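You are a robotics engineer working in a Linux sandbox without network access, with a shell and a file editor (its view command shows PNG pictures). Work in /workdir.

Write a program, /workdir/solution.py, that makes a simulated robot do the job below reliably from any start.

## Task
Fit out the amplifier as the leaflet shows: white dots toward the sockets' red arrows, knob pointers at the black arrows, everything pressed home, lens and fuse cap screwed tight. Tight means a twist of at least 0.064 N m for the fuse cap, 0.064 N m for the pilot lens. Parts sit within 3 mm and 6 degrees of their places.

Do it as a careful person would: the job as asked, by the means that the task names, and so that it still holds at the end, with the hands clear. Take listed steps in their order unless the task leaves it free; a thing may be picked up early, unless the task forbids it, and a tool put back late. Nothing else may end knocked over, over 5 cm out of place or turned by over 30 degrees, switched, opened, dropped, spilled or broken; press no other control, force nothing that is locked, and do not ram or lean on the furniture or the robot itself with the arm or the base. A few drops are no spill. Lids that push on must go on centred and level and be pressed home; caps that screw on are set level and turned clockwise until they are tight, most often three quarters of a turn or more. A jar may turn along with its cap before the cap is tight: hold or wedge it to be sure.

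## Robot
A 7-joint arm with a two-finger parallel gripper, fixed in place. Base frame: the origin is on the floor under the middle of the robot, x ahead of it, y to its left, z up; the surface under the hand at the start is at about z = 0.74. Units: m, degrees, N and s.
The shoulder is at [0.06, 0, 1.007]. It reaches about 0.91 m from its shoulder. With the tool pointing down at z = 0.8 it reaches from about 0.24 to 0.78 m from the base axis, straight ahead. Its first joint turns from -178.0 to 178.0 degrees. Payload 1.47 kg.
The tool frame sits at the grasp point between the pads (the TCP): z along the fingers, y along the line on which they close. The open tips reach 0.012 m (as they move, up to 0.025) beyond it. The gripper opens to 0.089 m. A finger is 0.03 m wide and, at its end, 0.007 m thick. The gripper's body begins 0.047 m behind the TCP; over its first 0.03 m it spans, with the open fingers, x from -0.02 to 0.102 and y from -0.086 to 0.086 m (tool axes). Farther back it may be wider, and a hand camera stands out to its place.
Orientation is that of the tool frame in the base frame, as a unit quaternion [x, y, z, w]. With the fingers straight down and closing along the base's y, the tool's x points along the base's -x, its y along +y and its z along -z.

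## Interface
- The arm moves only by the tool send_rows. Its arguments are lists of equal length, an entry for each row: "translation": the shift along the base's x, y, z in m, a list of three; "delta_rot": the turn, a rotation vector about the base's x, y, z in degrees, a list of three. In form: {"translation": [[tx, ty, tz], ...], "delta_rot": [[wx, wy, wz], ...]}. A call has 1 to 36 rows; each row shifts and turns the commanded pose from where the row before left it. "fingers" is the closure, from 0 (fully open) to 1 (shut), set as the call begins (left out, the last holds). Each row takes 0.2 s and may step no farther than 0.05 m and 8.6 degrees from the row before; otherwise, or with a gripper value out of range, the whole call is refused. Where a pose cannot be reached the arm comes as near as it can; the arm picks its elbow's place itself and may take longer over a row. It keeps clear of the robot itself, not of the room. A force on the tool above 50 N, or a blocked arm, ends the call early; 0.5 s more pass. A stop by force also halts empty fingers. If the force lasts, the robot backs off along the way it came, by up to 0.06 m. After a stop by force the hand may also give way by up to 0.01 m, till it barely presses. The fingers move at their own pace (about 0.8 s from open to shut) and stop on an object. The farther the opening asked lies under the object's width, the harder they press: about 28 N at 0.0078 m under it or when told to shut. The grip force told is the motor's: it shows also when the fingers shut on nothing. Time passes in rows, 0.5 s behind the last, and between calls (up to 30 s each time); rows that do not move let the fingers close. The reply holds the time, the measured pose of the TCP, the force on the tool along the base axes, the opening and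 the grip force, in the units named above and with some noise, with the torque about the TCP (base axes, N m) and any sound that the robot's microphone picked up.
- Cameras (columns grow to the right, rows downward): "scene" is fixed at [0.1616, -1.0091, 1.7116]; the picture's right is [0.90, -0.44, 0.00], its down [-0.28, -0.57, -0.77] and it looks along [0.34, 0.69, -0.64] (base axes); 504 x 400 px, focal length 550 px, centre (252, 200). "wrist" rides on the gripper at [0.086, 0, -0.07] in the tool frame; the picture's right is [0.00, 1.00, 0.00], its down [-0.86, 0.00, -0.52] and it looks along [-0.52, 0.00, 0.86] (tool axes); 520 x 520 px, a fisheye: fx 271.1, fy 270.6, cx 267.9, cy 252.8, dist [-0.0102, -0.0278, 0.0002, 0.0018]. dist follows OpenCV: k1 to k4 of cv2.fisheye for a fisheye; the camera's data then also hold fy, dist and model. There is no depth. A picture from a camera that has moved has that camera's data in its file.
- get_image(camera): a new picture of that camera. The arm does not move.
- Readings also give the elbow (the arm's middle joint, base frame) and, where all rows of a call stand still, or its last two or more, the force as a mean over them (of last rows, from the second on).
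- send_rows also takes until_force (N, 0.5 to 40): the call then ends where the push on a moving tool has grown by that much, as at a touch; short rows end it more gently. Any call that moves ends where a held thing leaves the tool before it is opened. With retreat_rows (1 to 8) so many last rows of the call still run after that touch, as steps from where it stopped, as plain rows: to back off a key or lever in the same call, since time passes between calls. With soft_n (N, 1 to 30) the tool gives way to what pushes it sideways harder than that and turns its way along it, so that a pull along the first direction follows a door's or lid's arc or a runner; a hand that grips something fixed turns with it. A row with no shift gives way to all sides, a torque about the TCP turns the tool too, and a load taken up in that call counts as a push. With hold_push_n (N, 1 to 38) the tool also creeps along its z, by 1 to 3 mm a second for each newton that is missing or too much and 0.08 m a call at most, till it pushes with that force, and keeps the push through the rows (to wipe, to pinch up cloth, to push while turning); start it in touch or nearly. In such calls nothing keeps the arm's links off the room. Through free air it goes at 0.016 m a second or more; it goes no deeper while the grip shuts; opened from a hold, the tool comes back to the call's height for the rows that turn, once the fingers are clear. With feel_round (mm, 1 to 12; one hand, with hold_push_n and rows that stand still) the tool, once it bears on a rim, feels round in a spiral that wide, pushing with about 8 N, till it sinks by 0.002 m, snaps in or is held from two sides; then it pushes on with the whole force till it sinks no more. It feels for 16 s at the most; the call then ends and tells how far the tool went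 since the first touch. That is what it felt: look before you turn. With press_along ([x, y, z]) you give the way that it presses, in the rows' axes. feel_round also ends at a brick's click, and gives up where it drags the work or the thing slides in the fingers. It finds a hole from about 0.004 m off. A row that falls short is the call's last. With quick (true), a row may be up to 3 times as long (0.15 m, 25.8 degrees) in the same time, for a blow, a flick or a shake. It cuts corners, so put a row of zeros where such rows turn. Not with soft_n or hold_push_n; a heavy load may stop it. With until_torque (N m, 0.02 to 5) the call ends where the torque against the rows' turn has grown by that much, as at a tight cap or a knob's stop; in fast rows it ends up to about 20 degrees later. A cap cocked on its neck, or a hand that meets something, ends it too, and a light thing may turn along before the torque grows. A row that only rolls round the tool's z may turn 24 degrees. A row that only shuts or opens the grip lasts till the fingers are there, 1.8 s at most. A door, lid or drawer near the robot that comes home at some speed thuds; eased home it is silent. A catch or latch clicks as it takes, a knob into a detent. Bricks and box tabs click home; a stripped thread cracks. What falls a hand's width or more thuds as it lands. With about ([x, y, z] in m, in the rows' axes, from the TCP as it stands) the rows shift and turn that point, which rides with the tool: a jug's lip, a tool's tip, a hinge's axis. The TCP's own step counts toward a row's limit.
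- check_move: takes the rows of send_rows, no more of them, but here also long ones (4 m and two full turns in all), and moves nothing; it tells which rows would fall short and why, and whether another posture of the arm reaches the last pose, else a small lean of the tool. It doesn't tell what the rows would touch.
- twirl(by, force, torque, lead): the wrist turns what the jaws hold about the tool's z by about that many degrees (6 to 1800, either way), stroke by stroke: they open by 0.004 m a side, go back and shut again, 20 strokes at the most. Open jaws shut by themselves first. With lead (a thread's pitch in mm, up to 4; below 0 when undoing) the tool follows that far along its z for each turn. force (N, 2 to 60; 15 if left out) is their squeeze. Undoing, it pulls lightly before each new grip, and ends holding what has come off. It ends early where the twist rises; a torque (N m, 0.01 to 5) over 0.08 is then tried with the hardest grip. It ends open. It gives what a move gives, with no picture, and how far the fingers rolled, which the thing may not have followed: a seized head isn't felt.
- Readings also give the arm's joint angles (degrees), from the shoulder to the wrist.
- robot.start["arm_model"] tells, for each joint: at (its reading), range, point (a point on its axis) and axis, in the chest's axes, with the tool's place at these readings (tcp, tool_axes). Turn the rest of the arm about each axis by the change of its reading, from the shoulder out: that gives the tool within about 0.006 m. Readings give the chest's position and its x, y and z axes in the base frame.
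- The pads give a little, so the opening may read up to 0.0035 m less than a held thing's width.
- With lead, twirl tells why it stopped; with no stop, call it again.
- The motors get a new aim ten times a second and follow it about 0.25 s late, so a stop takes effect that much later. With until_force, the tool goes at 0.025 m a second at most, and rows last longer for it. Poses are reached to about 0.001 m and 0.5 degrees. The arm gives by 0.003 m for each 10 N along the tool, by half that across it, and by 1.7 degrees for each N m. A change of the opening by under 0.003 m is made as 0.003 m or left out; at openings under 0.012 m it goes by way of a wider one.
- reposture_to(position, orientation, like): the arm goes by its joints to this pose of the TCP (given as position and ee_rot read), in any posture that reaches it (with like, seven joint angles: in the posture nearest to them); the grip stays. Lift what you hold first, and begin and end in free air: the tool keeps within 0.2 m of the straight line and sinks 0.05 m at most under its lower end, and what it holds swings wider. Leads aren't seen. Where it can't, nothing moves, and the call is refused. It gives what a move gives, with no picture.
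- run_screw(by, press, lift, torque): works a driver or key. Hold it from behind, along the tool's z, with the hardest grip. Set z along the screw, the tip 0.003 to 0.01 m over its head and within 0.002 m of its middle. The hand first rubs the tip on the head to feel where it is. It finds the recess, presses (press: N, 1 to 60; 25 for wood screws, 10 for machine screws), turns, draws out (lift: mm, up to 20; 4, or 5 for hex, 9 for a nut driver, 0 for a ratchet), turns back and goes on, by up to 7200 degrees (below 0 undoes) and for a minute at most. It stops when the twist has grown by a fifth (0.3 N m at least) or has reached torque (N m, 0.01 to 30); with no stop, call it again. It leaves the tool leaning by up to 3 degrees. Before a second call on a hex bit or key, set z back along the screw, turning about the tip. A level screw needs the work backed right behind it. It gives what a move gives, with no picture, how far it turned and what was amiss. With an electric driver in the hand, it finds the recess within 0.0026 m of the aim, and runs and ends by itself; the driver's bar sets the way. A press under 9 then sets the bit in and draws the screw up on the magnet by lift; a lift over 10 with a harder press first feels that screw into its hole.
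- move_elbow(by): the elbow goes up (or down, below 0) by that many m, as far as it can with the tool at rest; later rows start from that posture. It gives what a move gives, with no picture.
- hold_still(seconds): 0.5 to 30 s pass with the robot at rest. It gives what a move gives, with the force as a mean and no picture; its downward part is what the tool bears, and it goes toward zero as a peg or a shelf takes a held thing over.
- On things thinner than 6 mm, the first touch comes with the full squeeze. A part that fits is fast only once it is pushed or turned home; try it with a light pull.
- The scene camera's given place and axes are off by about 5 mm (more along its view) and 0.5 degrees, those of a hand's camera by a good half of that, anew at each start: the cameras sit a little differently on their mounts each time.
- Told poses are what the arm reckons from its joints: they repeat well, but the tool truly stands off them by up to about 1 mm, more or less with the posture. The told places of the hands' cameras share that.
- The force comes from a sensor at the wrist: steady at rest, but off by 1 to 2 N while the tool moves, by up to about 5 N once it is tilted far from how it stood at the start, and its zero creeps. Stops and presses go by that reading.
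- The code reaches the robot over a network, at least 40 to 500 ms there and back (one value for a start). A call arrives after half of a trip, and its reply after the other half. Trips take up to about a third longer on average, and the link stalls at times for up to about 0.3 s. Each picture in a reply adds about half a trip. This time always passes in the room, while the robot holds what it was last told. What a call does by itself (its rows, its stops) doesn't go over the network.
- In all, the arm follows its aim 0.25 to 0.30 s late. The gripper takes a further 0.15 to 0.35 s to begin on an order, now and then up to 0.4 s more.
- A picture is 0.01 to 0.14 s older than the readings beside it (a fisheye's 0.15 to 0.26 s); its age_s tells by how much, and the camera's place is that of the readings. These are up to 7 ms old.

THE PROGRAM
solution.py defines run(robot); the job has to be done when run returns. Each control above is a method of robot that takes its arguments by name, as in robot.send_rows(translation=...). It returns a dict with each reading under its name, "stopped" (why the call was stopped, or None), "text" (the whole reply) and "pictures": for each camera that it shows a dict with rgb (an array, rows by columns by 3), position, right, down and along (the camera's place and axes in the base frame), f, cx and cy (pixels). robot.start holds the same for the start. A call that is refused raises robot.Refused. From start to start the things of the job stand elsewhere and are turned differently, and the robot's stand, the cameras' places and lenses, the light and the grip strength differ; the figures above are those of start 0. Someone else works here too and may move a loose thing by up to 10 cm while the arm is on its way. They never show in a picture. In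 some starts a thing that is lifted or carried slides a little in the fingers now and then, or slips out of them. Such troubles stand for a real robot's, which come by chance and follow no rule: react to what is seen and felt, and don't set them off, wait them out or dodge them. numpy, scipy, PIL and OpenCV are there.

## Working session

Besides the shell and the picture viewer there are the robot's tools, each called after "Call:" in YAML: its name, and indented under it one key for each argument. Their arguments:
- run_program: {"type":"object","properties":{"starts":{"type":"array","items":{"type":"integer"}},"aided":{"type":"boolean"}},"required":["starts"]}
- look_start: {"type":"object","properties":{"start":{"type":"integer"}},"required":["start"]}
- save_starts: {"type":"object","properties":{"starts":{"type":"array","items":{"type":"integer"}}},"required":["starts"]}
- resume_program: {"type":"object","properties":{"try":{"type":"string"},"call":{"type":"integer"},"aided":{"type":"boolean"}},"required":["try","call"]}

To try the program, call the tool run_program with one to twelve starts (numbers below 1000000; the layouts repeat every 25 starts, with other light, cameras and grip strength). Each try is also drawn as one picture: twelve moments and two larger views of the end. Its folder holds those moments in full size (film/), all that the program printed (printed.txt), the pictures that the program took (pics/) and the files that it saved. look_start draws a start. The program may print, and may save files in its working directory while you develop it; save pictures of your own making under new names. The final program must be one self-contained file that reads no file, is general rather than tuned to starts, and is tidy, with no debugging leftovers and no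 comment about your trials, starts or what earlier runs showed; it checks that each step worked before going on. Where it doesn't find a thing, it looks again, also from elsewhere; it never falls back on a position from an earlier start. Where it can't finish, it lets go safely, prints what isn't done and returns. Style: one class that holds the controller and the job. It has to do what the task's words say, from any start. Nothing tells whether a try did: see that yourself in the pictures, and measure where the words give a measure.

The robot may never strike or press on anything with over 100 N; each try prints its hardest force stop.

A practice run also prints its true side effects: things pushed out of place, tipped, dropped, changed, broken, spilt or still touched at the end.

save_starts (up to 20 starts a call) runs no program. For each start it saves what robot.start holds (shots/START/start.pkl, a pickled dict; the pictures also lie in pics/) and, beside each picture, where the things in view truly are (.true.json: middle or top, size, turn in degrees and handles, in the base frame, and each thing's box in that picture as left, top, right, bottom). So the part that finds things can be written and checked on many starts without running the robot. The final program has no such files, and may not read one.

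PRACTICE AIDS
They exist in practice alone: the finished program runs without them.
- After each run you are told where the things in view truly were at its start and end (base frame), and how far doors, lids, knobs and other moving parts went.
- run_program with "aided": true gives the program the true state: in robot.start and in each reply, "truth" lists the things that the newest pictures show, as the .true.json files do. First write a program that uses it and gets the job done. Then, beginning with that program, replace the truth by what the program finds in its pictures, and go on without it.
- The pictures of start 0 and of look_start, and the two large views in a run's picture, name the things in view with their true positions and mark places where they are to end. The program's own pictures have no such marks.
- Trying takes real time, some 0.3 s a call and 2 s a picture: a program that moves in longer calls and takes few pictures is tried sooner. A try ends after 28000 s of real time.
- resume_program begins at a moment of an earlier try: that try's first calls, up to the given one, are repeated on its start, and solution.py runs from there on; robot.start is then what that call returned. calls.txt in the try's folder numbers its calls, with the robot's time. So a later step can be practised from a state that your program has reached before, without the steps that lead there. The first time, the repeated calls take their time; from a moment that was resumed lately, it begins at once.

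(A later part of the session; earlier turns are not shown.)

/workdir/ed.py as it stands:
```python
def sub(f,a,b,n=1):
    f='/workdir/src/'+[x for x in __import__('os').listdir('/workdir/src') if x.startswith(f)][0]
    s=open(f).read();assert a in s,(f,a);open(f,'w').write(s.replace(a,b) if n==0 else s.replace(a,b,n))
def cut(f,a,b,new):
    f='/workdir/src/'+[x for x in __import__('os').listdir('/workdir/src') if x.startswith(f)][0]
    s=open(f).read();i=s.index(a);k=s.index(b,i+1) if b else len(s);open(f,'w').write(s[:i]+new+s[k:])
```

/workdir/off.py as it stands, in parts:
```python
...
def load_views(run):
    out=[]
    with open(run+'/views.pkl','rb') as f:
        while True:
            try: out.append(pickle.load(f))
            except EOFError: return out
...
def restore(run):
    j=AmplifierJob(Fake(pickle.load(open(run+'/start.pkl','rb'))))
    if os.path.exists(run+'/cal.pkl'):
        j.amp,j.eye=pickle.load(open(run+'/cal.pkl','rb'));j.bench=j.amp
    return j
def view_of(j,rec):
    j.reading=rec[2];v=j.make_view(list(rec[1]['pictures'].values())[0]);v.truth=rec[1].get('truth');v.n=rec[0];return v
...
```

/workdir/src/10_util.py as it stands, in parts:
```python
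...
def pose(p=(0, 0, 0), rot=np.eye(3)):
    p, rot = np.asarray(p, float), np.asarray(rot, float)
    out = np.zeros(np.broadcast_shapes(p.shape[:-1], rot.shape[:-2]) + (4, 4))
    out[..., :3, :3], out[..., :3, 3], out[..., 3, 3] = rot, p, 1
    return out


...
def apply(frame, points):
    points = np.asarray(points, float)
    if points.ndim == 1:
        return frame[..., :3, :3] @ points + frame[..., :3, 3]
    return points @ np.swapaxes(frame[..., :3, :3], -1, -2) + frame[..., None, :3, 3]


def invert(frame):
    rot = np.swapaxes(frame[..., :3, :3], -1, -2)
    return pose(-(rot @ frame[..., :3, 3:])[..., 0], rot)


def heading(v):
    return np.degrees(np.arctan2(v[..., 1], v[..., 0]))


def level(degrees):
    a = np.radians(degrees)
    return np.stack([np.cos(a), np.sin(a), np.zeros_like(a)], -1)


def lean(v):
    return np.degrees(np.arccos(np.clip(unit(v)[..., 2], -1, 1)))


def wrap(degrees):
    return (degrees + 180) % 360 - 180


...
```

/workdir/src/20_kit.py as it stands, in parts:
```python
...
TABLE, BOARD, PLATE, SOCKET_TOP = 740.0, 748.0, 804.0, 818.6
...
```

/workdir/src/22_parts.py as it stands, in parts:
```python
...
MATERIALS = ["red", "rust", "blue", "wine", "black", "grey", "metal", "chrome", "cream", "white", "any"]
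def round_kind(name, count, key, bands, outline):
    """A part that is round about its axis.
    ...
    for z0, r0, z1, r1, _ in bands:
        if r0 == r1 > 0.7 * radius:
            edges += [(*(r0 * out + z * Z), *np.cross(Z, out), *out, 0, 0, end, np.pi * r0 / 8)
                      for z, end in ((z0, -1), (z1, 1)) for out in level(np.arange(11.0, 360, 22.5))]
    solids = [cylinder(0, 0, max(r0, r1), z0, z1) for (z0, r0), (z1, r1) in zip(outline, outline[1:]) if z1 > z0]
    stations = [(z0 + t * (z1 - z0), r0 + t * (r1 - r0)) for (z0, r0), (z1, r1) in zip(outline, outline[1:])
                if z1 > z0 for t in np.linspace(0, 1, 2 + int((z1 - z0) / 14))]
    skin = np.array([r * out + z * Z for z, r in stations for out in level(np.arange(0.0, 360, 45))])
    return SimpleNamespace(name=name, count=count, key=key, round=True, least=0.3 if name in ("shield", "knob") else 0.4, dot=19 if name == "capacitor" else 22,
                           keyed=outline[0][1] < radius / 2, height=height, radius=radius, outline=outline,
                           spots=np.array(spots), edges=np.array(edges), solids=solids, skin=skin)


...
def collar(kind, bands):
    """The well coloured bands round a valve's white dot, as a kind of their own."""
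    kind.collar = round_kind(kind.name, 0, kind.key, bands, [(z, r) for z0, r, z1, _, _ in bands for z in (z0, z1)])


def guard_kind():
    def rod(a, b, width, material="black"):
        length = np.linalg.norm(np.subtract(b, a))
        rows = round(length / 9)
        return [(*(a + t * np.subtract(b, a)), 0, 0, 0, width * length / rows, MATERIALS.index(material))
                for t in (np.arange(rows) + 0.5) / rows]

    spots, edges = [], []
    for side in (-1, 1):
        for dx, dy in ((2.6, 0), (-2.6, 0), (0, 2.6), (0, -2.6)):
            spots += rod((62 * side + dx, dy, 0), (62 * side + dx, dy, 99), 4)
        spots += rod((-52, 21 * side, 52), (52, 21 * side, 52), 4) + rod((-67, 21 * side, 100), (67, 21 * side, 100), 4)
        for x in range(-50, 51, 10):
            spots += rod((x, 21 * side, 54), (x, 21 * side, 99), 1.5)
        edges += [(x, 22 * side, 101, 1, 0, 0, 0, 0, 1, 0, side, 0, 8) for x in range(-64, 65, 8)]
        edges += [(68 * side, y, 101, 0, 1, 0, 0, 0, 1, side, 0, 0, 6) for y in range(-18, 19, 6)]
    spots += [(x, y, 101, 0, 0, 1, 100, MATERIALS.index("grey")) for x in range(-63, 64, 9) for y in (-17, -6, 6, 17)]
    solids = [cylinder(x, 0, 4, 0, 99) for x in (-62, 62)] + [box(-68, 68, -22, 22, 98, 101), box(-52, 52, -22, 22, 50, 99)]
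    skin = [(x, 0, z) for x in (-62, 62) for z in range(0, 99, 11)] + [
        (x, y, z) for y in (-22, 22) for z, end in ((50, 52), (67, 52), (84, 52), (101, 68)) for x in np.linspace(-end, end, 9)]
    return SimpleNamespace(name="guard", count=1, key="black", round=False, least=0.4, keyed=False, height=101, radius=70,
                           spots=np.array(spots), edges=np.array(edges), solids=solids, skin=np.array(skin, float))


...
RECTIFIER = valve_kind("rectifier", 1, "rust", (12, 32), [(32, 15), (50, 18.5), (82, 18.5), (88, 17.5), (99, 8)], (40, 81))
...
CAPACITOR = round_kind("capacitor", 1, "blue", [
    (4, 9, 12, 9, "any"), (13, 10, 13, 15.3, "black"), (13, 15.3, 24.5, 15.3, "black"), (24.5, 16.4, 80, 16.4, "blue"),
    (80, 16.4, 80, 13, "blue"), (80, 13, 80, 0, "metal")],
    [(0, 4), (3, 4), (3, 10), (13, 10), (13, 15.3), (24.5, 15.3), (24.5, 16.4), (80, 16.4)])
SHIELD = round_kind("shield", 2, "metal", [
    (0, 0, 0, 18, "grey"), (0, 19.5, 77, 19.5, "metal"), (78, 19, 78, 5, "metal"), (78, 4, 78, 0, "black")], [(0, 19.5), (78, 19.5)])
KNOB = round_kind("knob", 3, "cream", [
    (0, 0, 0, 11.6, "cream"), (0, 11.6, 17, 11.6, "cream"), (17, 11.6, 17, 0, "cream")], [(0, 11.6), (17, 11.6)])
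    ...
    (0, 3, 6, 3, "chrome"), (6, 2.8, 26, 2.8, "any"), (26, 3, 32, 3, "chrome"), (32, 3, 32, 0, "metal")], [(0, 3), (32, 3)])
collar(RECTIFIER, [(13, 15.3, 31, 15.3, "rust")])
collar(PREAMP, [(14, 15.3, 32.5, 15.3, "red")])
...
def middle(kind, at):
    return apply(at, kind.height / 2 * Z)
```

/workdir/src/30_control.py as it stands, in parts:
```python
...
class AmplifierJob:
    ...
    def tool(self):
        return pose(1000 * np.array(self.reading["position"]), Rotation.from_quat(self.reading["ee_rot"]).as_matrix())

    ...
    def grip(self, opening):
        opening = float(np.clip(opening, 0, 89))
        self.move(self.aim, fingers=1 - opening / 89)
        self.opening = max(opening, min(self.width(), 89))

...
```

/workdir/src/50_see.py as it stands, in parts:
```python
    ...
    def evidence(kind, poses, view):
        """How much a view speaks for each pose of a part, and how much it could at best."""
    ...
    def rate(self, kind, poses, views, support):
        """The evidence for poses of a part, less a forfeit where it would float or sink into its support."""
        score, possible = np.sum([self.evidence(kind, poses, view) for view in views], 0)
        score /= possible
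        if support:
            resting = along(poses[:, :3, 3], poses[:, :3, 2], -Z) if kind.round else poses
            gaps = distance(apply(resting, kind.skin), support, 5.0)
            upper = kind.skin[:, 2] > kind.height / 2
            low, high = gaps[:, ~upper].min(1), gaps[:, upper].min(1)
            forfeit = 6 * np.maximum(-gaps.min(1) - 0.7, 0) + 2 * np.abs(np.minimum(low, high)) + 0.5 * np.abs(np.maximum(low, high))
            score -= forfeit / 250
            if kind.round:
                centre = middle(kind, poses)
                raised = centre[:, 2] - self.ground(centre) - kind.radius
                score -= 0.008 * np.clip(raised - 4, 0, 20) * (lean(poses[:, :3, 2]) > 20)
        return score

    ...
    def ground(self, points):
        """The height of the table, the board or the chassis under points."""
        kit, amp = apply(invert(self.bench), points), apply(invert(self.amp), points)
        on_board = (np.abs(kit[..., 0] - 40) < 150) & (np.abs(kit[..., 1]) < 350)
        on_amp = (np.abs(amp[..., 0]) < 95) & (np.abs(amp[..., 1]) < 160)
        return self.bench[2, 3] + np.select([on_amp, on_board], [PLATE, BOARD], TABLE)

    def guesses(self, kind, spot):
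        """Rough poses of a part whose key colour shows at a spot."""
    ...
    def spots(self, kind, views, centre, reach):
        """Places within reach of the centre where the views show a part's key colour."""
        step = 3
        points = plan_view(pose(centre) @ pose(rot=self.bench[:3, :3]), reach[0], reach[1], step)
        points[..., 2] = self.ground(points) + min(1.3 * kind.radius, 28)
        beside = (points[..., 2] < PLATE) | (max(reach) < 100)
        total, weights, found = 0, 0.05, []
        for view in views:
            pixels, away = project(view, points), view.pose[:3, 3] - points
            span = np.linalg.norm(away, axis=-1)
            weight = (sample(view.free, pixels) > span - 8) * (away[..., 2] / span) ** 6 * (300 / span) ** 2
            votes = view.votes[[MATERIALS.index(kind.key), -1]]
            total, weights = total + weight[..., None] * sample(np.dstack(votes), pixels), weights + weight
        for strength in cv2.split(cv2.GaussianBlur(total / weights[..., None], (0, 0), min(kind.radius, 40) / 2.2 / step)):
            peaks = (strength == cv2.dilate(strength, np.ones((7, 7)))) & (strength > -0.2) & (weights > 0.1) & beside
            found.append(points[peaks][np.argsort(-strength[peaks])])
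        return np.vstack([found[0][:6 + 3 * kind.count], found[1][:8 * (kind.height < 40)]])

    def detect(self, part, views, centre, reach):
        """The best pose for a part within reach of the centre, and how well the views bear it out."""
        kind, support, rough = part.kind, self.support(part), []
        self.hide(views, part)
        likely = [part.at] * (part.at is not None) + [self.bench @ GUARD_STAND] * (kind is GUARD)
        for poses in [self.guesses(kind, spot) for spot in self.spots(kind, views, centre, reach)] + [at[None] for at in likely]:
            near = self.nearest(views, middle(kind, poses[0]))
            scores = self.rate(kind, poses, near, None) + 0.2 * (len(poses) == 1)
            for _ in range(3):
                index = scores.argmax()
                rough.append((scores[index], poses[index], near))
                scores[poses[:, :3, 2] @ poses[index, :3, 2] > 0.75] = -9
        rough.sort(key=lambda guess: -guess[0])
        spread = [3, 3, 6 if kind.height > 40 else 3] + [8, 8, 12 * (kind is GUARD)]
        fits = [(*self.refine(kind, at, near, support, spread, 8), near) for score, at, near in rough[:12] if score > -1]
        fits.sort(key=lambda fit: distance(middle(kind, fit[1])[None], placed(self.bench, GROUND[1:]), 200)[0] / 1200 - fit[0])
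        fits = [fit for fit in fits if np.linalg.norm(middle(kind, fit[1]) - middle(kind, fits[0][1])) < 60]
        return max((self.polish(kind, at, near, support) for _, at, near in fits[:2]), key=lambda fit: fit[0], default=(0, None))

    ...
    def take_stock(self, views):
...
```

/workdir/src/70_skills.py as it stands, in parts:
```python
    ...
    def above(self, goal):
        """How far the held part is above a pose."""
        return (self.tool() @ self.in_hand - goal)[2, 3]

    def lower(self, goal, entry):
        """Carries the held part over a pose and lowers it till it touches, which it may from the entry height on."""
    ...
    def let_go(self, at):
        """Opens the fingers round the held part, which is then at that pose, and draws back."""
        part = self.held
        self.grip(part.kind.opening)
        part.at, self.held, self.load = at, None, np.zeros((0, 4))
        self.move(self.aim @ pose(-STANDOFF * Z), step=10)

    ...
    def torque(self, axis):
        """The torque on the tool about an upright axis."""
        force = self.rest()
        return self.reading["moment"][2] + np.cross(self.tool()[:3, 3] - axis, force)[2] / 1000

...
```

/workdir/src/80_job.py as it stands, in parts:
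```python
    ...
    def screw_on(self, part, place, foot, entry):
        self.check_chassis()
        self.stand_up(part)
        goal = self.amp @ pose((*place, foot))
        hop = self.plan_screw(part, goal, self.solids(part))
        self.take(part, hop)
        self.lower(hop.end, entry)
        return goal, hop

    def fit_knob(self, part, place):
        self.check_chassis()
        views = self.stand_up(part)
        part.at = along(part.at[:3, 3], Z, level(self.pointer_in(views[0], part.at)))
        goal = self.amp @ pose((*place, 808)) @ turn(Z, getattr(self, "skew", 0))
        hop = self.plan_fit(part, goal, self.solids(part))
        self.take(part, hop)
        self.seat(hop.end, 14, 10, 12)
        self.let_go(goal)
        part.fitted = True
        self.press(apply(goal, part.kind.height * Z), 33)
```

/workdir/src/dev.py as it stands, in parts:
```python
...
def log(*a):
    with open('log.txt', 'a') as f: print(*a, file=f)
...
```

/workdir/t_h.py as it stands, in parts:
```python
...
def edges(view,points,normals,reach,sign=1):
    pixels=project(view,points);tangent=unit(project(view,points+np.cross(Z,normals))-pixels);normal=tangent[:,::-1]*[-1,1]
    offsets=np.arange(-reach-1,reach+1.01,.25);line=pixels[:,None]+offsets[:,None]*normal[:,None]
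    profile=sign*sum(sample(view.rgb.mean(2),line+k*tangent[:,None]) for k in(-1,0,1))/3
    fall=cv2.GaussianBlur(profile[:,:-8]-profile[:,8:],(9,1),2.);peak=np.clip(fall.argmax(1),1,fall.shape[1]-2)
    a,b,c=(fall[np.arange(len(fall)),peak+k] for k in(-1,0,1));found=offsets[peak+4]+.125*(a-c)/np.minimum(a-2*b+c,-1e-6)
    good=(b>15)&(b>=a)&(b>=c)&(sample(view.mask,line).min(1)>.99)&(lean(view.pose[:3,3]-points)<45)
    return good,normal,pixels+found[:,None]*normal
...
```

```bash
cd /workdir && cat src/dev.py exp/m3.py exp/m4.py k.sh l.sh build.sh ed.py; sh k.sh 015_start7 | tail -40
```

```text
import pickle, time, os, traceback
np.set_printoptions(precision=1, suppress=True, linewidth=200)
cv2.setNumThreads(1)
def log(*a):
    with open('log.txt', 'a') as f: print(*a, file=f)
SKIP = ('clock', 'position', 'ee_rot', 'force', 'moment', 'grip_width', 'finger_force', 'joint angles', 'elbow', 'chest position', 'chest axes', "joints allow a turn about the tool's z of")
class Proxy:
    def __init__(s, robot):
        s.r = robot; s.start = robot.start; s.Refused = robot.Refused; s.n = 0; s.pics = 0; s.truth = robot.start.get('truth'); s.last = robot.start; s.job = None; s.known = {}
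        pickle.dump(dict(robot.start), open('start.pkl', 'wb'))
    def __getattr__(s, name):
        f = getattr(s.r, name)
        def call(**k):
            try: o = f(**k)
            except s.Refused as e:
                log('   REFUSED', name, str(e)[:200]); raise
            s.n += 1
            if o.get('truth'): s.truth = o['truth']
            if name == 'get_image':
                with open('views.pkl', 'ab') as g: pickle.dump((s.n, dict(o), {a: b for a, b in s.last.items() if a != 'pictures'}), g)
                log('   #%d pic%d %s' % (s.n, s.pics, k['camera'])); s.pics += 1
                for t in o.get('truth') or []:
                    c = 1000 * np.array(t['centre']); old = s.known.setdefault(t['name'], [])
                    if any(np.linalg.norm(c - x) < 2.5 for x in old): continue
                    if s.pics > 11 and t['name'] in list(TRUE.values()) + ['amplifier chassis']: log('MOVED', t['name'], K(s.job, c), 'tilt', t.get('tilt'), 'yaw', t.get('yaw'), 'call', s.n)
                    old.append(c)
                return o
            if 'position' in o: s.last = o
            extra = [x[:140] for x in o['text'].split('\n') if x.split(':')[0] not in SKIP and not x.startswith('mean force')]
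            if name != 'hold_still' and 'position' in o:
                p = 1000 * np.array(o['position'])
                if s.job is not None and s.job.amp is not None: p = apply(invert(s.job.amp), p)
                opts = {a: (round(b, 3) if isinstance(b, float) else b) for a, b in k.items() if a not in ('translation', 'delta_rot', 'position', 'orientation', 'like')}
                if name == 'reposture_to':
                    log('   #%d t%.0f swing K%s q%s dq%.0f' % (s.n, o['clock'], p.round(), np.round(o['joint angles']).astype(int), np.abs(np.array(o['joint angles']) - k['like']).max()), extra or '')
                else:
                    log('   #%d t%.0f %s K%s F%s w%.1f/%.0f' % (s.n, o['clock'], name[:5], p, np.array(o['force']), 1000 * o['grip_width'], o['finger_force']), opts or '', extra or '')
            return o
        return call

TRUE = {'capacitor': 'plug-in capacitor', 'rectifier': 'rectifier valve', 'preamp valve': 'preamp valve', 'power valve': 'power valve', 'shield': 'valve shield', 'guard': 'valve guard', 'fuse cap': 'fuse cap', 'lens': 'pilot lens', 'knob': 'pointer knob', 'fuse': 'cartridge fuse'}
def K(j, p): return apply(invert(j.amp), p)
def truth_of(j, kind, c):
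    T = [t for t in (j.robot.truth or []) if t['name'] == TRUE[kind.name] or (kind is FUSE and 'cartridge' in t['name'])]
    if not T: return ''
    t = min(T, key=lambda t: np.linalg.norm(1000 * np.array(t['centre']) - c))
    return 'TRUE d%s tilt %s yaw %s ft %s' % (1000 * np.array(t['centre']) - c, t.get('tilt'), t.get('yaw'), t.get('foot_top_z'))
def state(j):
    with open('state.pkl', 'ab') as g:
        pickle.dump(dict(n=j.robot.n, amp=j.amp, bench=j.bench, eye=j.eye, bare=j.bare, white=j.white, parts=[{a: b for a, b in vars(p).items() if a != 'kind'} for p in j.parts]), g)
def load_state(j, path, n):
    with open(path, 'rb') as g:
        while True:
            try: s = pickle.load(g)
            except EOFError: break
            if s['n'] <= n: best = s
    for a in ('amp', 'bench', 'eye', 'bare', 'white'): setattr(j, a, best[a])
    for p, d in zip(j.parts, best['parts']): vars(p).update(d)
def show(j, x):
    if isinstance(x, SimpleNamespace):
        if hasattr(x, 'kind'): return x.kind.name
        if hasattr(x, 'cost'): return 'hop(%.1f %s)' % (x.cost, 'final' if x.final else 'rest')
        return '.'
    if isinstance(x, np.ndarray): return str(K(j, x[:3, 3])) if x.shape == (4, 4) else (str(x) if x.size < 5 else '.')
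    if isinstance(x, (float, np.floating)): return '%.2f' % x
    if isinstance(x, list): return '.'
    return str(x)
def traced(name):
    f = getattr(AmplifierJob, name)
    def g(j, *a, **k):
        t = time.process_time()
        if name in ('plug_in', 'take', 'press', 'survey') or name.startswith('fit_') or name.startswith('screw'): log('>', name, *[show(j, x) for x in a], 'call', j.robot.n); state(j)
        try: o = f(j, *a, **k)
        except RuntimeError as e:
            log('!', name, e); raise
        extra = ''
        p = a[0] if a and hasattr(a[0], 'kind') else None
        if name in ('locate', 'find_dot') and p.at is not None:
            extra = 'K%s tilt %.0f head %.1f q%.2f ' % (K(j, middle(p.kind, p.at)), lean(p.at[:3, 2]), heading(p.at[:3, 0]), getattr(p, 'quality', 0)) + truth_of(j, p.kind, middle(p.kind, p.at))
        if name == 'confirm': extra = 'q%.2f %s' % j.dbg
        if name == 'dot_in': extra = '%s from %.0f c%.2f z%.1f' % (o[0] and round(float(o[0]), 1), o[1], *j.dbg[1:])
        if name == 'end_is_closed': extra = 'ratio %.2f facing %.2f' % j.dbg
        if name.startswith('plan_'):
            h = p.kind.holds[o.hold]; extra = 'lean %d>%d end K%s' % (lean(-(o.start @ h)[:3, 2]), lean(-(o.end @ h)[:3, 2]), K(j, middle(p.kind, o.end)).round()) + ' pitch %d %s' % (lean(-h[:3, 2]), getattr(o, 'stroke', ''))
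        if name == 'check_chassis': extra = '%s %.2f' % (j.amp[:3, 3], heading(j.amp[:, 0]))
        if name == 'survey': extra = ' '.join('%s%s' % (q.kind.name[:3], None if q.at is None else K(j, middle(q.kind, q.at))[:2].round().astype(int)) for q in j.parts if not q.fitted)
        log('<', name, '' if o is None or name == 'dot_in' else show(j, o), extra, 'cpu%.0f' % (time.process_time() - t) if time.process_time() - t > 2 else '')
        if name in ('locate', 'survey', 'find_dot', 'press'): state(j)
        return o
    setattr(AmplifierJob, name, g)
for _n in vars(AmplifierJob).copy():
    if _n in 'plug_in take press survey locate find_dot confirm dot_in plan_hop plan_fit check_chassis lower seat end_is_closed plan_screw'.split() or _n.startswith('fit_') or _n.startswith('screw'): traced(_n)
def begin(robot):
    r = Proxy(robot); j = AmplifierJob(r); r.job = j
    return r, j
def one(j, kind): return [p for p in j.parts if p.kind is kind and not p.fitted][0]
def check(j, p):
    j.look(middle(p.kind, p.at), 170, j.solids(), j.amp[:3, 0] - Z); log('END', p.kind.name, truth_of(j, p.kind, middle(p.kind, p.at)))

def run(robot):
    r, j = begin(robot)
    try:
        j.find_kit(); pickle.dump((j.amp, j.eye), open('cal.pkl', 'wb'))
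        log('KIT', j.amp[:3, 3], heading(j.amp[:, 0]))
        j.survey()
        for kind, place, j.skew in zip((RECTIFIER, CAPACITOR, PREAMP, PREAMP, POWER, POWER), SOCKETS, (0, 0, 0, 4, 7, 10)):
            p = one(j, kind); j.plug_in(p, place); check(j, p)
            if place == SOCKETS[3]:
                for place in SOCKETS[2:4]:
                    p = one(j, SHIELD); j.fit_shield(p, place); check(j, p)
    except Exception:
        log(traceback.format_exc()[-500:])
    state(j); log('CPU', time.process_time())

def run(robot):
    r, j = begin(robot)
    try:
        j.find_kit(); pickle.dump((j.amp, j.eye), open('cal.pkl', 'wb'))
        log('KIT', j.amp[:3, 3], heading(j.amp[:, 0]))
        j.survey()
        p = one(j, GUARD); j.fit_guard(p); check(j, p)
        for place, j.skew in zip(SHAFTS, (0, 4, 8)):
            p = one(j, KNOB); j.fit_knob(p, place); check(j, p)
        p = one(j, FUSE); j.fit_fuse(p); check(j, p)
        p = one(j, LENS); goal, hop = j.screw_on(p, LAMP, 808, 12)
        log('LENS', j.above(goal), hop.stroke)
    except Exception:
        log(traceback.format_exc()[-500:])
    state(j); log('CPU', time.process_time())
# k.sh run [from pattern] [width]: key events only
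sh l.sh "$1" "${2:-.}" ${3:-190} | grep -vE "fingers'|Traceback|File \"|~~|\^\^|^ [a-z]|^$|^< take|^< (plug_in|fit_)" | grep -vE "^ #.*F\[[^]]*\] w[0-9./]* *($|\{'until_force': [0-9]*\} *(\[\"stopped in row [0-9]*: F\"\])? *$)" | sed -e "s/'press_along': \[0, 0, -1\]//" -e 's/the tool went since the first touch/went/' -e 's/stopped in row [0-9]*: F/F/'
# l.sh run [from-line pattern] [width]: log without swings and pictures
grep -v -E " swing K| pic[0-9]+ " runs/$1/log.txt | sed -n "/${2:-.}/,\$p" | sed -e 's/the force on the tool changed by as much as was asked[^"]*/F/' -e 's/  */ /g' | cut -c1-${3:-230}
#!/bin/sh
# build.sh [experiment file]: without one, the clean program
if [ -n "$1" ]; then cat src/[0-8]*.py src/dev.py "$1" > solution.py; else cat src/[0-9]*.py > solution.py; fi
python3 -m py_compile solution.py && wc -l solution.py
def sub(f,a,b,n=1):
    f='/workdir/src/'+[x for x in __import__('os').listdir('/workdir/src') if x.startswith(f)][0]
    s=open(f).read();assert a in s,(f,a);open(f,'w').write(s.replace(a,b) if n==0 else s.replace(a,b,n))
def cut(f,a,b,new):
    f='/workdir/src/'+[x for x in __import__('os').listdir('/workdir/src') if x.startswith(f)][0]
    s=open(f).read();i=s.index(a);k=s.index(b,i+1) if b else len(s);open(f,'w').write(s[:i]+new+s[k:])
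> plug_in preamp valve (-8, 62) call 284
< check_chassis [564.6 30.6 1.4] -0.00 
< locate . K[ 59.6 224.7 784. ] tilt 0 head 0.0 q0.64 TRUE d[ 0.8 -0.3 -1.4] tilt 0 yaw -70.0 ft [0.749, 0.819] 
< dot_in -159.9 from -158 c1.25 z23.6 
< find_dot K[ 59.6 224.7 784. ] tilt 0 head -159.9 q0.64 TRUE d[ 0.8 -0.3 -1.4] tilt 0 yaw -70.0 ft [0.749, 0.819] 
< plan_fit hop(0.7 final) lean 0>0 end K[ -8. 62. 840.] pitch 0 
> take preamp valve hop(0.7 final) call 298
< confirm q0.69 [-2.7 3.7 -1.8] 
< lower 0.80 
< seat 0.80 
> press [556.6 92.6 876.9] 33 call 315
< press 876.24 
MOVED preamp valve [ -7.6 61.4 840.6] tilt 0 yaw -88.0 call 326
END preamp valve TRUE d[ 0.4 -0.6 0.1] tilt 0 yaw -88.0 ft [0.807, 0.876]
> fit_shield shield (-8, 125) call 326
< check_chassis [564.5 30.5 1.4] -0.00 
< locate . K[-69.2 323.4 767.5] tilt 90 head -177.5 q0.57 TRUE d[ 0.8 -1. -1.9] tilt 90 yaw 148.0 ft [0.742, 0.793] 
< end_is_closed True ratio 6.00 facing 0.77 
< plan_hop hop(2.5 final) lean 44>45 end K[-195. 255. 779.] pitch 45 
> take shield hop(2.5 final) call 340
< confirm q0.67 [-1.2 -1.5 -0.2] 
< lower -2.36 
MOVED valve shield [-196.5 254.5 777.6] tilt 0 yaw 68.0 call 359
> survey call 362
< survey gua[ 75 -305] shi[153 286] shiNone kno[-15 210] kno[-124 153] kno[-123 265] pow[-107 -350] pow[172 -27] fus[-108 -295] len[ -43 -327] fus[ -75 -210] cpu11
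< locate . K[153.3 285.2 766.8] tilt 90 head -40.0 q0.82 TRUE d[ 0.3 0.3 -0.2] tilt 90 yaw -117.0 ft [0.744, 0.791] cpu15
< end_is_closed True ratio 3.14 facing 0.77 
< plan_hop hop(2.2 final) lean 30>60 end K[-225. 345. 779.] pitch 60 
> take shield hop(2.2 final) call 390
< confirm q0.39 [ 2.7 -1.3 1.3] 
< lower -1.34 
MOVED valve shield [-226.5 344.5 777.6] tilt 0 yaw -12.0 call 408
> survey call 411
< survey gua[ 75 -305] shiNone shiNone kno[-124 153] kno[-15 210] kno[-122 265] pow[-107 -353] pow[171 -30] fus[-108 -294] len[ -43 -326] fus[ -75 -210] cpu10
> survey call 429
< survey gua[ 75 -305] shiNone shiNone kno[-123 265] kno[-15 210] kno[-124 153] pow[-107 -350] pow[172 -28] fus[-108 -294] len[ -42 -327] fus[ -75 -210] cpu10
! locate the shield wasn't found
! fit_shield the shield wasn't found
<run_path>.RuntimeError: the shield wasn't found
CPU 93.951878812
```

```bash
cd /workdir && sh k.sh 015_start9 | tail -30; cat t_v.py off.py t_sur.py; grep -n "pic" runs/015_start7/log.txt | sed -n '48,75p' | tr '\n' ' '
```

```text
> press [578.7 -5.7 806.9] 0 call 15
< press 804.04 
KIT [563.7 -20.7 2.9] -0.09185372749156241
> survey call 21
< survey gua[ 75 -305] cap[143 258] pre[ 72 339] pre[ 58 271] rec[ 139 -172] shi[ -6 292] shi[-68 311] kno[-15 210] kno[-73 266] kno[-73 210] pow[172 20] pow[ -10 -225] fus[ -83 -296] len[ -
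> plug_in rectifier (62, -32) call 39
< check_chassis [563.5 -20.4 2.9] -0.07 
< locate . K[ 139.9 -172.8 765.8] tilt 88 head 24.5 q0.78 TRUE d[-0.2 0.4 -2.7] tilt 86 yaw 123.0 ft [0.739, 0.792] 
< plan_hop hop(4.7 final) lean 19>75 end K[ 60. 225. 798.] pitch 75 
> take rectifier hop(4.7 final) call 49
< confirm q0.82 [0. 0.7 0.6] 
< lower 8.08 
 #62 t149 send_ K[ 42.6 228.5 816.3] F[1.2 0.3 4.5] w37.6/25 {'hold_push_n': 8, 'feel_round': 3, } ['went: [-0.0001, -0.0008, -0.0006]
 #63 t166 send_ K[ 47.5 231.6 815.7] F[-1.9 -0.3 8. ] w38.0/25 {'hold_push_n': 8, 'feel_round': 5, } ['went: [0.0048, 0.0035, -0.0005]
! seat the rectifier didn't go into its place
! plug_in the rectifier didn't go into its place
<run_path>.RuntimeError: the rectifier didn't go into its place
CPU 21.971397315
from t_det import *
# t_v.py run kind pics [size]: crops round the true place of a part
run='runs/'+sys.argv[1];j=restore(run);L=load_views(run);k=[x for x in KINDS if x.name.startswith(sys.argv[2])][0];ims=[]
for i in map(int,sys.argv[3].split(',')):
    v=view_of(j,L[i]);T=[t for t in v.truth if NAMES.get(t['name']) is k]
    if not T: ims.append(label(cv2.resize(v.rgb,(300,300)),i));continue
    t=min(T,key=lambda t:np.linalg.norm(1000*np.array(t['centre'])-v.pose[:3,3]));c=told(j,t)
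    ims.append(label(draw(v,k,pose(c-k.height/2*Z),n=300) if t['tilt']<2 else billboard(v,c,1.5*k.height+20),i))
save(tile(ims,6))
import glob,sys,pickle,json,time,os
exec(''.join(open(f).read() for f in sorted(glob.glob('/workdir/src/[0-8]*.py'))))
np.set_printoptions(precision=1,suppress=True,linewidth=200)
cv2.setNumThreads(1)
class Fake:
    class Refused(Exception): pass
    def __init__(s,start): s.start=start
def load_views(run):
    out=[]
    with open(run+'/views.pkl','rb') as f:
        while True:
            try: out.append(pickle.load(f))
            except EOFError: return out
def tile(ims,k):
    h=max(i.shape[0] for i in ims);w=max(i.shape[1] for i in ims)
    ims=[np.pad(i,((0,h-i.shape[0]),(0,w-i.shape[1]),(0,0))) for i in ims]
    while len(ims)%k: ims=ims+[np.zeros_like(ims[0])]
    return np.vstack([np.hstack(ims[i:i+k]) for i in range(0,len(ims),k)])
def label(im,t,y=14):
    im=np.ascontiguousarray(np.clip(im,0,255).astype(np.uint8));cv2.putText(im,str(t),(3,y),0,0.45,(255,255,0),1);return im
def save(im,name='a'): cv2.imwrite('/workdir/tmp/%s.png'%name,np.clip(im,0,255).astype(np.uint8)[:,:,::-1])
def restore(run):
    j=AmplifierJob(Fake(pickle.load(open(run+'/start.pkl','rb'))))
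    if os.path.exists(run+'/cal.pkl'):
        j.amp,j.eye=pickle.load(open(run+'/cal.pkl','rb'));j.bench=j.amp
    return j
def view_of(j,rec):
    j.reading=rec[2];v=j.make_view(list(rec[1]['pictures'].values())[0]);v.truth=rec[1].get('truth');v.n=rec[0];return v
RUNS=sorted(glob.glob('/workdir/runs/012_start*'),key=lambda r:int(r.split('start')[1]))
def close_views(run):
    """[(truth, [views])] of a survey run"""
    j=restore(run);L=load_views(run);todo=pickle.load(open(run+'/todo.pkl','rb'));k=11;out=[]
    for t in todo:
        if 'cartridge' in t['name']: continue
        n=2 if max(t['size'])>0.05 or 'lens' in t['name'] else 1
        out.append((t,[view_of(j,x) for x in L[k:k+n]]));k+=n
    return j,out
def billboard(v,c,size,n=300,up=None,ticks=0):
    d=unit(v.pose[:3,3]-c);f=along(c,d,v.pose[:3,1] if up is None else -np.asarray(up,float))
    P=plan_view(f,size/2,size/2,size/(n-1));px=project(v,P).astype(np.float32)
    im=label(cv2.remap(v.rgb,px[...,0],px[...,1],cv2.INTER_CUBIC),'')
    if ticks:
        for a in np.arange(-20,21)*ticks:
            for b in np.arange(-20,21)*ticks:
                cv2.circle(im,(int(round((n-1)*(.5+a/size))),int(round((n-1)*(.5+b/size)))),1,(255,0,0) if a==0 or b==0 else (0,255,0),-1)
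    return im
from t_det import *
def truths(j,V):
    T={}
    for v in V:
        for t in v.truth or []:
            if t['name'] in NAMES: T[(t['name'],tuple(np.round(np.array(t['centre'])/.003)))]=t
    return list(T.values())
def compare(j,T,tol=4):
    o=[]
    for p in j.parts:
        if p.at is None: o.append(p.kind.name+' NONE');continue
        c=[t for t in T if NAMES[t['name']] is p.kind]
        if not c: continue
        t=min(c,key=lambda t:np.linalg.norm(told(j,t)-middle(p.kind,p.at)));e=np.linalg.norm(told(j,t)-middle(p.kind,p.at));tl=lean(p.at[:3,2])
        if e>tol or abs(tl-t['tilt'])>8 or p.quality<.35: o.append('%s e%.0f t%.0f/%d q%.2f'%(p.kind.name[:5],e,tl,t['tilt'],p.quality))
    return o
def plan_image(j,V):
    P=plan_view(j.bench@pose((20,0,755)),290,540,1.);tot=0;W=1e-9
    for v in V:
        px=project(v,P);a=v.pose[:3,3]-P;d=np.linalg.norm(a,axis=-1);w=(sample(v.depth,px)>d-70)*(a[...,2]/d)**30+1e-12
        tot=tot+w[...,None]*sample(v.rgb,px);W=W+w
    im=label(tot/W[...,None],'')
    for p in j.parts:
        if p.at is None: continue
        for q in apply(invert(j.bench)@p.at,p.kind.skin): cv2.circle(im,(int(q[1]+540),int(q[0]+270)),0,(0,255,0),-1)
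        q=apply(invert(j.bench)@p.at,0*Z);cv2.putText(im,p.kind.name[:3],(int(q[1]+540),int(q[0]+270)),0,.4,(255,0,255))
    return im
if __name__=='__main__':
  ims=[]
  for r in RUNS:
    s=r.split('start')[1]
    if sys.argv[1]!='a' and s not in sys.argv[1].split(','): continue
    j=restore(r);V=[view_of(j,x) for x in load_views(r)[5:11]];t0=time.time()
    j.take_stock(V);pickle.dump(j.bare,open(f'tmp/bare{s}.pkl','wb'));print(len(j.bare),apply(invert(j.bench),j.table_spots(j.parts[1],3)[:,:3,3])[:,:2].round().tolist(),end=' ')
    print(s,'%.0fs'%(time.time()-t0),compare(j,truths(j,V)),flush=True);ims.append(plan_image(j,V))
    pickle.dump([p.at for p in j.parts],open(f'tmp/sur{s}.pkl','wb'))
  save(tile(ims[:4],2))
299:   #264 pic47 wrist 325:   #284 pic48 wrist 330:   #287 pic49 wrist 335:   #292 pic50 wrist 337:   #295 pic51 wrist 340:   #298 pic52 wrist 349:   #304 pic53 wrist 377:   #326 pic54 wrist 382:   #329 pic55 wrist 385:   #332 pic56 wrist 387:   #335 pic57 wrist 392:   #340 pic58 wrist 399:   #345 pic59 wrist 415:   #359 pic60 wrist 418:   #362 pic61 wrist 421:   #365 pic62 wrist 423:   #368 pic63 wrist 425:   #371 pic64 wrist 427:   #374 pic65 wrist 429:   #377 pic66 wrist 431:   #380 pic67 wrist 435:   #384 pic68 wrist 437:   #387 pic69 wrist 440:   #390 pic70 wrist 446:   #394 pic71 wrist 462:   #408 pic72 wrist 465:   #411 pic73 wrist 468:   #414 pic74 wrist 
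```

```bash
cd /workdir && cat t_det.py | head -40; python3 t_v.py 015_start7 shield 60,61,62,63,72,73
```

```text
from off import *
NAMES={'plug-in capacitor':CAPACITOR,'rectifier valve':RECTIFIER,'preamp valve':PREAMP,'power valve':POWER,'valve shield':SHIELD,'valve guard':GUARD,'fuse cap':CAP,'pilot lens':LENS,'pointer knob':KNOB}
def centre(k,at): return apply(at,k.height/2*Z)
def told(j,t):
    a=round(heading(j.amp[:,0])/45)*45
    o=np.array([491,-378,0]) if a==-45 else np.round(j.amp[:3,3]*[1,1,0]/5)*5
    return apply(j.amp@invert(pose(o)@turn(Z,a)),1000*np.array(t['centre']))
def draw(v,k,at,size=None,n=200):
    c=centre(k,at);size=size or (1.5*k.height+20 if k.round else 190)
    im=billboard(v,c,size,n);f=along(c,unit(v.pose[:3,3]-c),v.pose[:3,1])
    a=along(at[:3,3],at[:3,2],v.pose[:3,3]-c) if k.round else at
    P=apply(a,k.edges[:,:3] if k.round else k.spots[:-60,:3]);e=apply(invert(f),v.pose[:3,3]);L=apply(invert(f),P);L=e+(L-e)*(e[2]/(e[2]-L[:,2]))[:,None]
    for p in L: cv2.circle(im,(int(round((n-1)*(.5+p[1]/size))),int(round((n-1)*(.5+p[0]/size)))),0,(0,255,0),-1)
    p=apply(invert(f),at[:3,3]);cv2.circle(im,(int((n-1)*(.5+p[1]/size)),int((n-1)*(.5+p[0]/size))),2,(255,0,255),-1)
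    return im
if __name__=='__main__':
    ims=[];out={};E={}
    for s in ('0,1,2,3,4,7,9,10,13,14,15,18' if sys.argv[1]=='a' else sys.argv[1]).split(','):
        j,C=close_views(f'runs/012_start{s}')
        for i,(t,V) in enumerate(C):
            k=NAMES[t['name']];c=told(j,t)
            if len(sys.argv)>2 and k.name[:3] not in sys.argv[2]: continue
            t0=time.time();[j.read(v) for v in V];t1=time.time()
            at,q=j.detect(k,V,c,(45,45) if k.height>40 else (15,15))
            if at is None: print(s,k.name,'none');continue
            e=centre(k,at)-c;tl=lean(at[:3,2]);tl=180-tl if k is KNOB and tl>90 else tl;out[(s,i)]=at;E.setdefault(k.name,[]).append([*np.abs(e[:2]),e[2],e@at[:3,2],abs(tl-t['tilt']),q])
            bad=np.linalg.norm(e)>4 or abs(tl-t['tilt'])>6 or q<.35
            if bad: print(s,k.name,e,'tilt %.0f/%d q%.2f'%(tl,t['tilt'],q),'%.1f %.1f'%(t1-t0,time.time()-t1))
            if bad or len(sys.argv)>2: ims.append(label(draw(V[0],k,at,n=180),'%s %.1f t%.0f/%d q%.2f'%(s,np.linalg.norm(e),tl,t['tilt'],q)))
    save(tile(ims[:70],10));pickle.dump(out,open('tmp/fits_%s.pkl'%sys.argv[1][0],'wb'))
    np.set_printoptions(precision=2)
    for n,e in E.items(): print(n,np.median(e,0),'minq %.2f'%np.min(e,0)[-1])
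```

View /workdir/tmp/a.png

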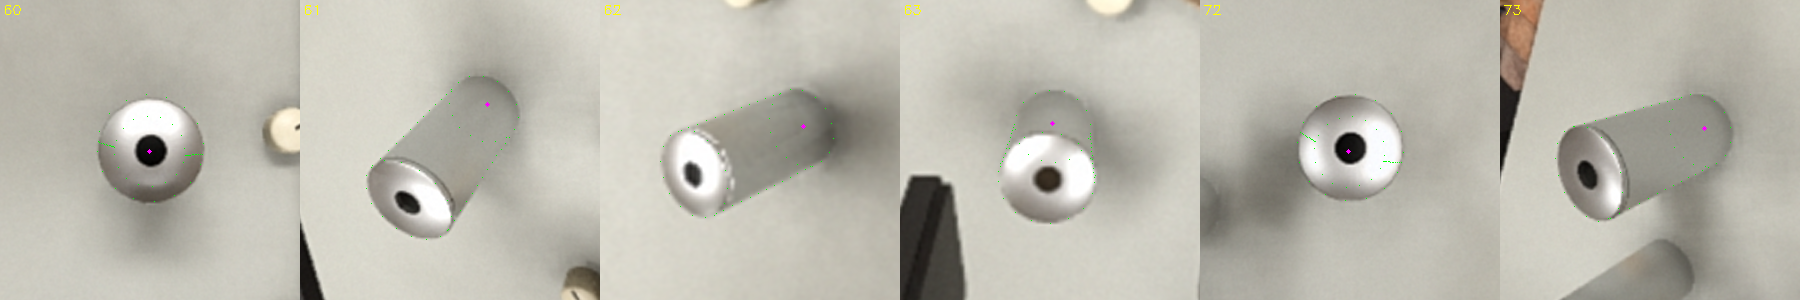

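```bash
cd /workdir && cat > /tmp/e.py <<'EOF'
from ed import *
sub('22','''    return SimpleNamespace(name=name, count=count, key=key, round=True, least=0.3 if name in ("shield", "knob") else 0.4, dot=19 if name == "capacitor" else 22,
                           keyed=outline[0][1] < radius / 2, height=height, radius=radius, outline=outline,
                           spots=np.array(spots), edges=np.array(edges), solids=solids, skin=skin)''',
'''    return SimpleNamespace(name=name, count=count, key=key, round=True, keyed=outline[0][1] < radius / 2, standing=None,
                           height=height, radius=radius, show=min(1.3 * radius, 28), least=0.4, dot=22,
                           spots=np.array(spots), edges=np.array(edges), solids=solids, skin=skin)''')
sub('22','''round=False, least=0.4, keyed=False, height=101, radius=70,
''','''round=False, keyed=False, standing=None,
                           height=101, radius=70, show=28, least=0.4,
''')
sub('22','''def guard_kind():''','''def standing_shield():
    """A standing shield's side mirrors the table; its lid with the dark hole is what shows."""
    kind = round_kind("shield", 0, "black", [(0, 19.5, 77, 19.5, "any"), (78, 19, 78, 7.5, "metal"), (78, 5, 78, 0, "black")],
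                      [(0, 19.5), (78, 19.5)])
    kind.spots = kind.spots[kind.spots[:, 5] > 0.5]
    kind.spots[:, 6] *= np.where(kind.spots[:, 7] == MATERIALS.index("black"), 8, 0.4)
    hole = [(*(5.8 * out + 78 * Z), *np.cross(Z, out), *Z, *Z, 8) for out in level(np.arange(0.0, 360, 22.5))]
    kind.edges, kind.show = np.vstack([kind.edges[kind.edges[:, 2] > 40], hole]), 78
    return kind


def guard_kind():''')
sub('22','''collar(RECTIFIER,''','''SHIELD.standing, SHIELD.least, KNOB.least, CAPACITOR.dot = standing_shield(), 0.3, 0.3, 19
collar(RECTIFIER,''')
sub('50','''        score, possible = np.sum([self.evidence(kind, poses, view) for view in views], 0)
        score /= possible
''','''        score, upright = np.zeros(len(poses)), (lean(poses[:, :3, 2]) < 30) & (kind.standing is not None)
        for looks, which in ((kind.standing, upright), (kind, ~upright)):
            if which.any():
                score[which] = np.divide(*np.sum([self.evidence(looks, poses[which], view) for view in views], 0))
''')
sub('50','''self.ground(points) + min(1.3 * kind.radius, 28)
        beside = (points[..., 2] < PLATE) | (max(reach) < 100)''','''self.ground(points) + kind.show
        beside = (points[..., 2] < PLATE - 20 + kind.show) | (max(reach) < 100)''')
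sub('50','''        for strength in cv2.split(cv2.GaussianBlur(total / weights[..., None], (0, 0), min(kind.radius, 40) / 2.2 / step)):
''','''        shares = total / weights[..., None]
        blurred = cv2.GaussianBlur(shares, (0, 0), min(kind.radius, 40) / 2.2 / step)
        if kind is SHIELD.standing:
            blurred = cv2.GaussianBlur(shares, (0, 0), 0.8) - 2 * blurred - 0.6
        for strength in cv2.split(blurred):
''')
sub('50','''        for poses in [self.guesses(kind, spot) for spot in self.spots(kind, views, centre, reach)] + [at[None] for at in likely]:
''','''        if kind.standing:
            likely += [pose(spot - kind.height * Z) for spot in self.spots(kind.standing, views, centre, reach)]
        for poses in [self.guesses(kind, spot) for spot in self.spots(kind, views, centre, reach)] + [at[None] for at in likely]:
''')
cut('80','''        self.lower(hop.end, entry)
        return goal, hop''','    def fit_knob','''        self.lower(hop.end, entry)
        self.drive(part, goal, hop)

    def drive(self, part, goal, hop):
        axis, width = goal[:3, 3], part.kind.widths[hop.hold]
        for stroke in range(14):
            start, zero = self.aim, self.torque(axis)
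            stopped = self.twist(axis, -hop.stroke, hold_push_n=5, press_along=[0, 0, -1], until_torque=0.1)
            twist = self.torque(axis) - zero
            turned = wrap(heading((self.tool() @ invert(start))[:, 0]))
            log("STROKE", stroke, "turned %.0f twist %.3f zero %.3f above %.2f" % (turned, twist, zero, self.above(goal)), self.reading["force"])
            if stopped and twist > 0.08:
                break
            self.grip(part.kind.opening)
            self.aim = self.tool()
            self.twist(axis, -turned, step=8)
            self.grip(width - 9)
        self.let_go(goal)
        part.fitted = True

''')
EOF
python3 /tmp/e.py; cat > t_sh.py <<'EOF'
from t_sur import *
r='runs/015_start7';j=restore(r);L=load_views(r)
for pics,c in (((60,61),(-195,255)),):
    V=[view_of(j,L[i]) for i in pics];p=[q for q in j.parts if q.kind is SHIELD][0]
    q,at=j.detect(p,V,apply(j.amp,(*c,779)),(54,54));print(q,apply(invert(j.amp),middle(SHIELD,at)),lean(at[:3,2]))
for a in (62,74):
    V=[view_of(j,x) for x in L[a:a+6]];j.take_stock(V)
    print([(round(p.quality,2),None if p.at is None else apply(invert(j.amp),middle(SHIELD,p.at))) for p in j.parts if p.kind is SHIELD])
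EOF
python3 t_sh.py; python3 t_sur.py 0,1,2,3,4,7
```

```text
0.7714128978718525 [-196.6  254.6  779. ] 8.102757220463912e-05
[(np.float64(0.63), array([-197.1,  253.1,  779. ])), (np.float64(0.47), array([151.7, 285.5, 769.7]))]
[(np.float64(0.79), array([-226.7,  345. ,  779. ])), (np.float64(0.61), array([-196.8,  254.3,  779. ]))]
167 [[-195.0, -315.0], [-195.0, 375.0], [-195.0, -165.0]] 0 15s ['lens e4 t0/27 q0.71']
152 [[-195.0, -135.0], [-195.0, 15.0], [-135.0, 435.0]] 1 14s ['shiel e2 t99/80 q0.60', 'shiel e3 t96/80 q0.52']
166 [[-195.0, -285.0], [-225.0, 345.0], [-195.0, -135.0]] 2 13s ['knob e5 t0/32 q0.62', 'lens e545 t91/139 q0.61']
156 [[-225.0, -165.0], [-195.0, -15.0], [-165.0, 435.0]] 3 13s ['shiel e216 t15/90 q0.43']
147 [[-195.0, -135.0], [-195.0, 15.0], [-75.0, 435.0]] 4 15s ['pream e4 t80/93 q0.79']
156 [[-225.0, -405.0], [-255.0, 375.0], [-195.0, 225.0]] 7 14s []<string>:885: RuntimeWarning: invalid value encountered in divide
```

```bash
cd /workdir && cat > /tmp/e.py <<'EOF'
from ed import *
sub('50','''                score[which] = np.divide(*np.sum([self.evidence(looks, poses[which], view) for view in views], 0))
''','''                found, possible = np.sum([self.evidence(looks, poses[which], view) for view in views], 0)
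                score[which] = found / (possible + 1)
        score -= upright * (0.1 + lean(poses[:, :3, 2]) / 100)
''')
EOF
python3 /tmp/e.py; python3 t_sh.py; python3 t_sur.py 3; sh build.sh exp/m4.py
sed -i "s/^        p = one(j, LENS); goal.*/        p = one(j, LENS); j.screw_on(p, LAMP, 808, 12); check(j, p)/; s/^        log('LENS'.*/        p = one(j, CAP); j.screw_on(p, HOLDER, 818, 22); check(j, p)/" exp/m4.py; sh build.sh exp/m4.py
```

```text
0.6709223236436749 [-196.6  254.6  779. ] 8.102757220463912e-05
[(np.float64(0.53), array([-197.1,  253.1,  779. ])), (np.float64(0.47), array([151.7, 285.5, 769.7]))]
[(np.float64(0.68), array([-226.7,  345. ,  779. ])), (np.float64(0.51), array([-196.7,  254.3,  779. ]))]
156 [[-225.0, -165.0], [-195.0, -15.0], [-195.0, 135.0]] 3 15s ['shiel e8 t91/90 q0.37']
1608 solution.py
1608 solution.py
```

Call:
run_program:
  starts: [7]
  aided: true

```text
start 7: the program ran to its end; ended at 453 s after 240 calls; force stops 0; side effects: amp lens is still touched; picture: runs/016_start7/film.png
truly, at the start (base frame, m): cartridge fuse middle [0.49, -0.18, 0.764], turned -90.0 degrees; plug-in capacitor middle [0.736, 0.191, 0.765], turned 19.0 degrees; rectifier valve middle [0.72, -0.165, 0.766], turned 76.0 degrees; preamp valve middle [0.625, 0.255, 0.784], turned -70.0 degrees; preamp valve middle [0.394, 0.368, 0.755], turned -177.0 degrees; power valve middle [0.737, 0.001, 0.763], turned -101.0 degrees; power valve middle [0.457, -0.323, 0.762], turned -147.0 degrees; valve shield middle [0.495, 0.353, 0.767], turned 148.0 degrees; valve shield middle [0.718, 0.315, 0.768], turned -117.0 degrees; valve guard middle [0.64, -0.275, 0.798], turned 0.0 degrees; fuse cap middle [0.457, -0.265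, 0.76], turned -66.0 degrees; pilot lens middle [0.522, -0.296, 0.757], turned 169.0 degrees; pointer knob middle [0.55, 0.24, 0.756], turned -65.0 degrees; pointer knob middle [0.441, 0.183, 0.749], turned 36.0 degrees; pointer knob middle [0.442, 0.296, 0.749], turned -60.0 degrees; amplifier chassis middle [0.565, 0.03, 0.809], turned -90.0 degrees
truly, at the end (base frame, m): plug-in capacitor middle [0.736, 0.191, 0.765], turned 19.0 degrees; rectifier valve middle [0.721, -0.165, 0.766], turned 76.0 degrees; preamp valve middle [0.625, 0.255, 0.784], turned -70.0 degrees; preamp valve middle [0.394, 0.368, 0.755], turned -177.0 degrees; power valve middle [0.737, 0.001, 0.763], turned -102.0 degrees; power valve middle [0.458, -0.324, 0.762], turned -149.0 degrees; valve shield middle [0.496, 0.353, 0.767], turned 148.0 degrees; valve shield middle [0.719, 0.315, 0.768], turned -117.0 degrees; valve guard middle [0.528, -0.036, 0.841], turned -71.0 degrees; fuse cap middle [0.457, -0.265, 0.76], turned -66.0 degrees; pilot lens middle [0.523, -0.297, 0.798], turned 168.0 degrees; pointer knob middle [0.502, 0.095, 0.816], turned -92.0 degrees; pointer knob middle [0.502, 0.04, 0.816], turned -91.0 degrees; pointer knob middle [0.502, 0.15, 0.816], turned -100.0 degrees; amplifier chassis middle [0.566, 0.03, 0.809], turned -90.0 degrees; brown kit board middle [0.605, 0.03, 0.757], turned -90.0 degrees
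```

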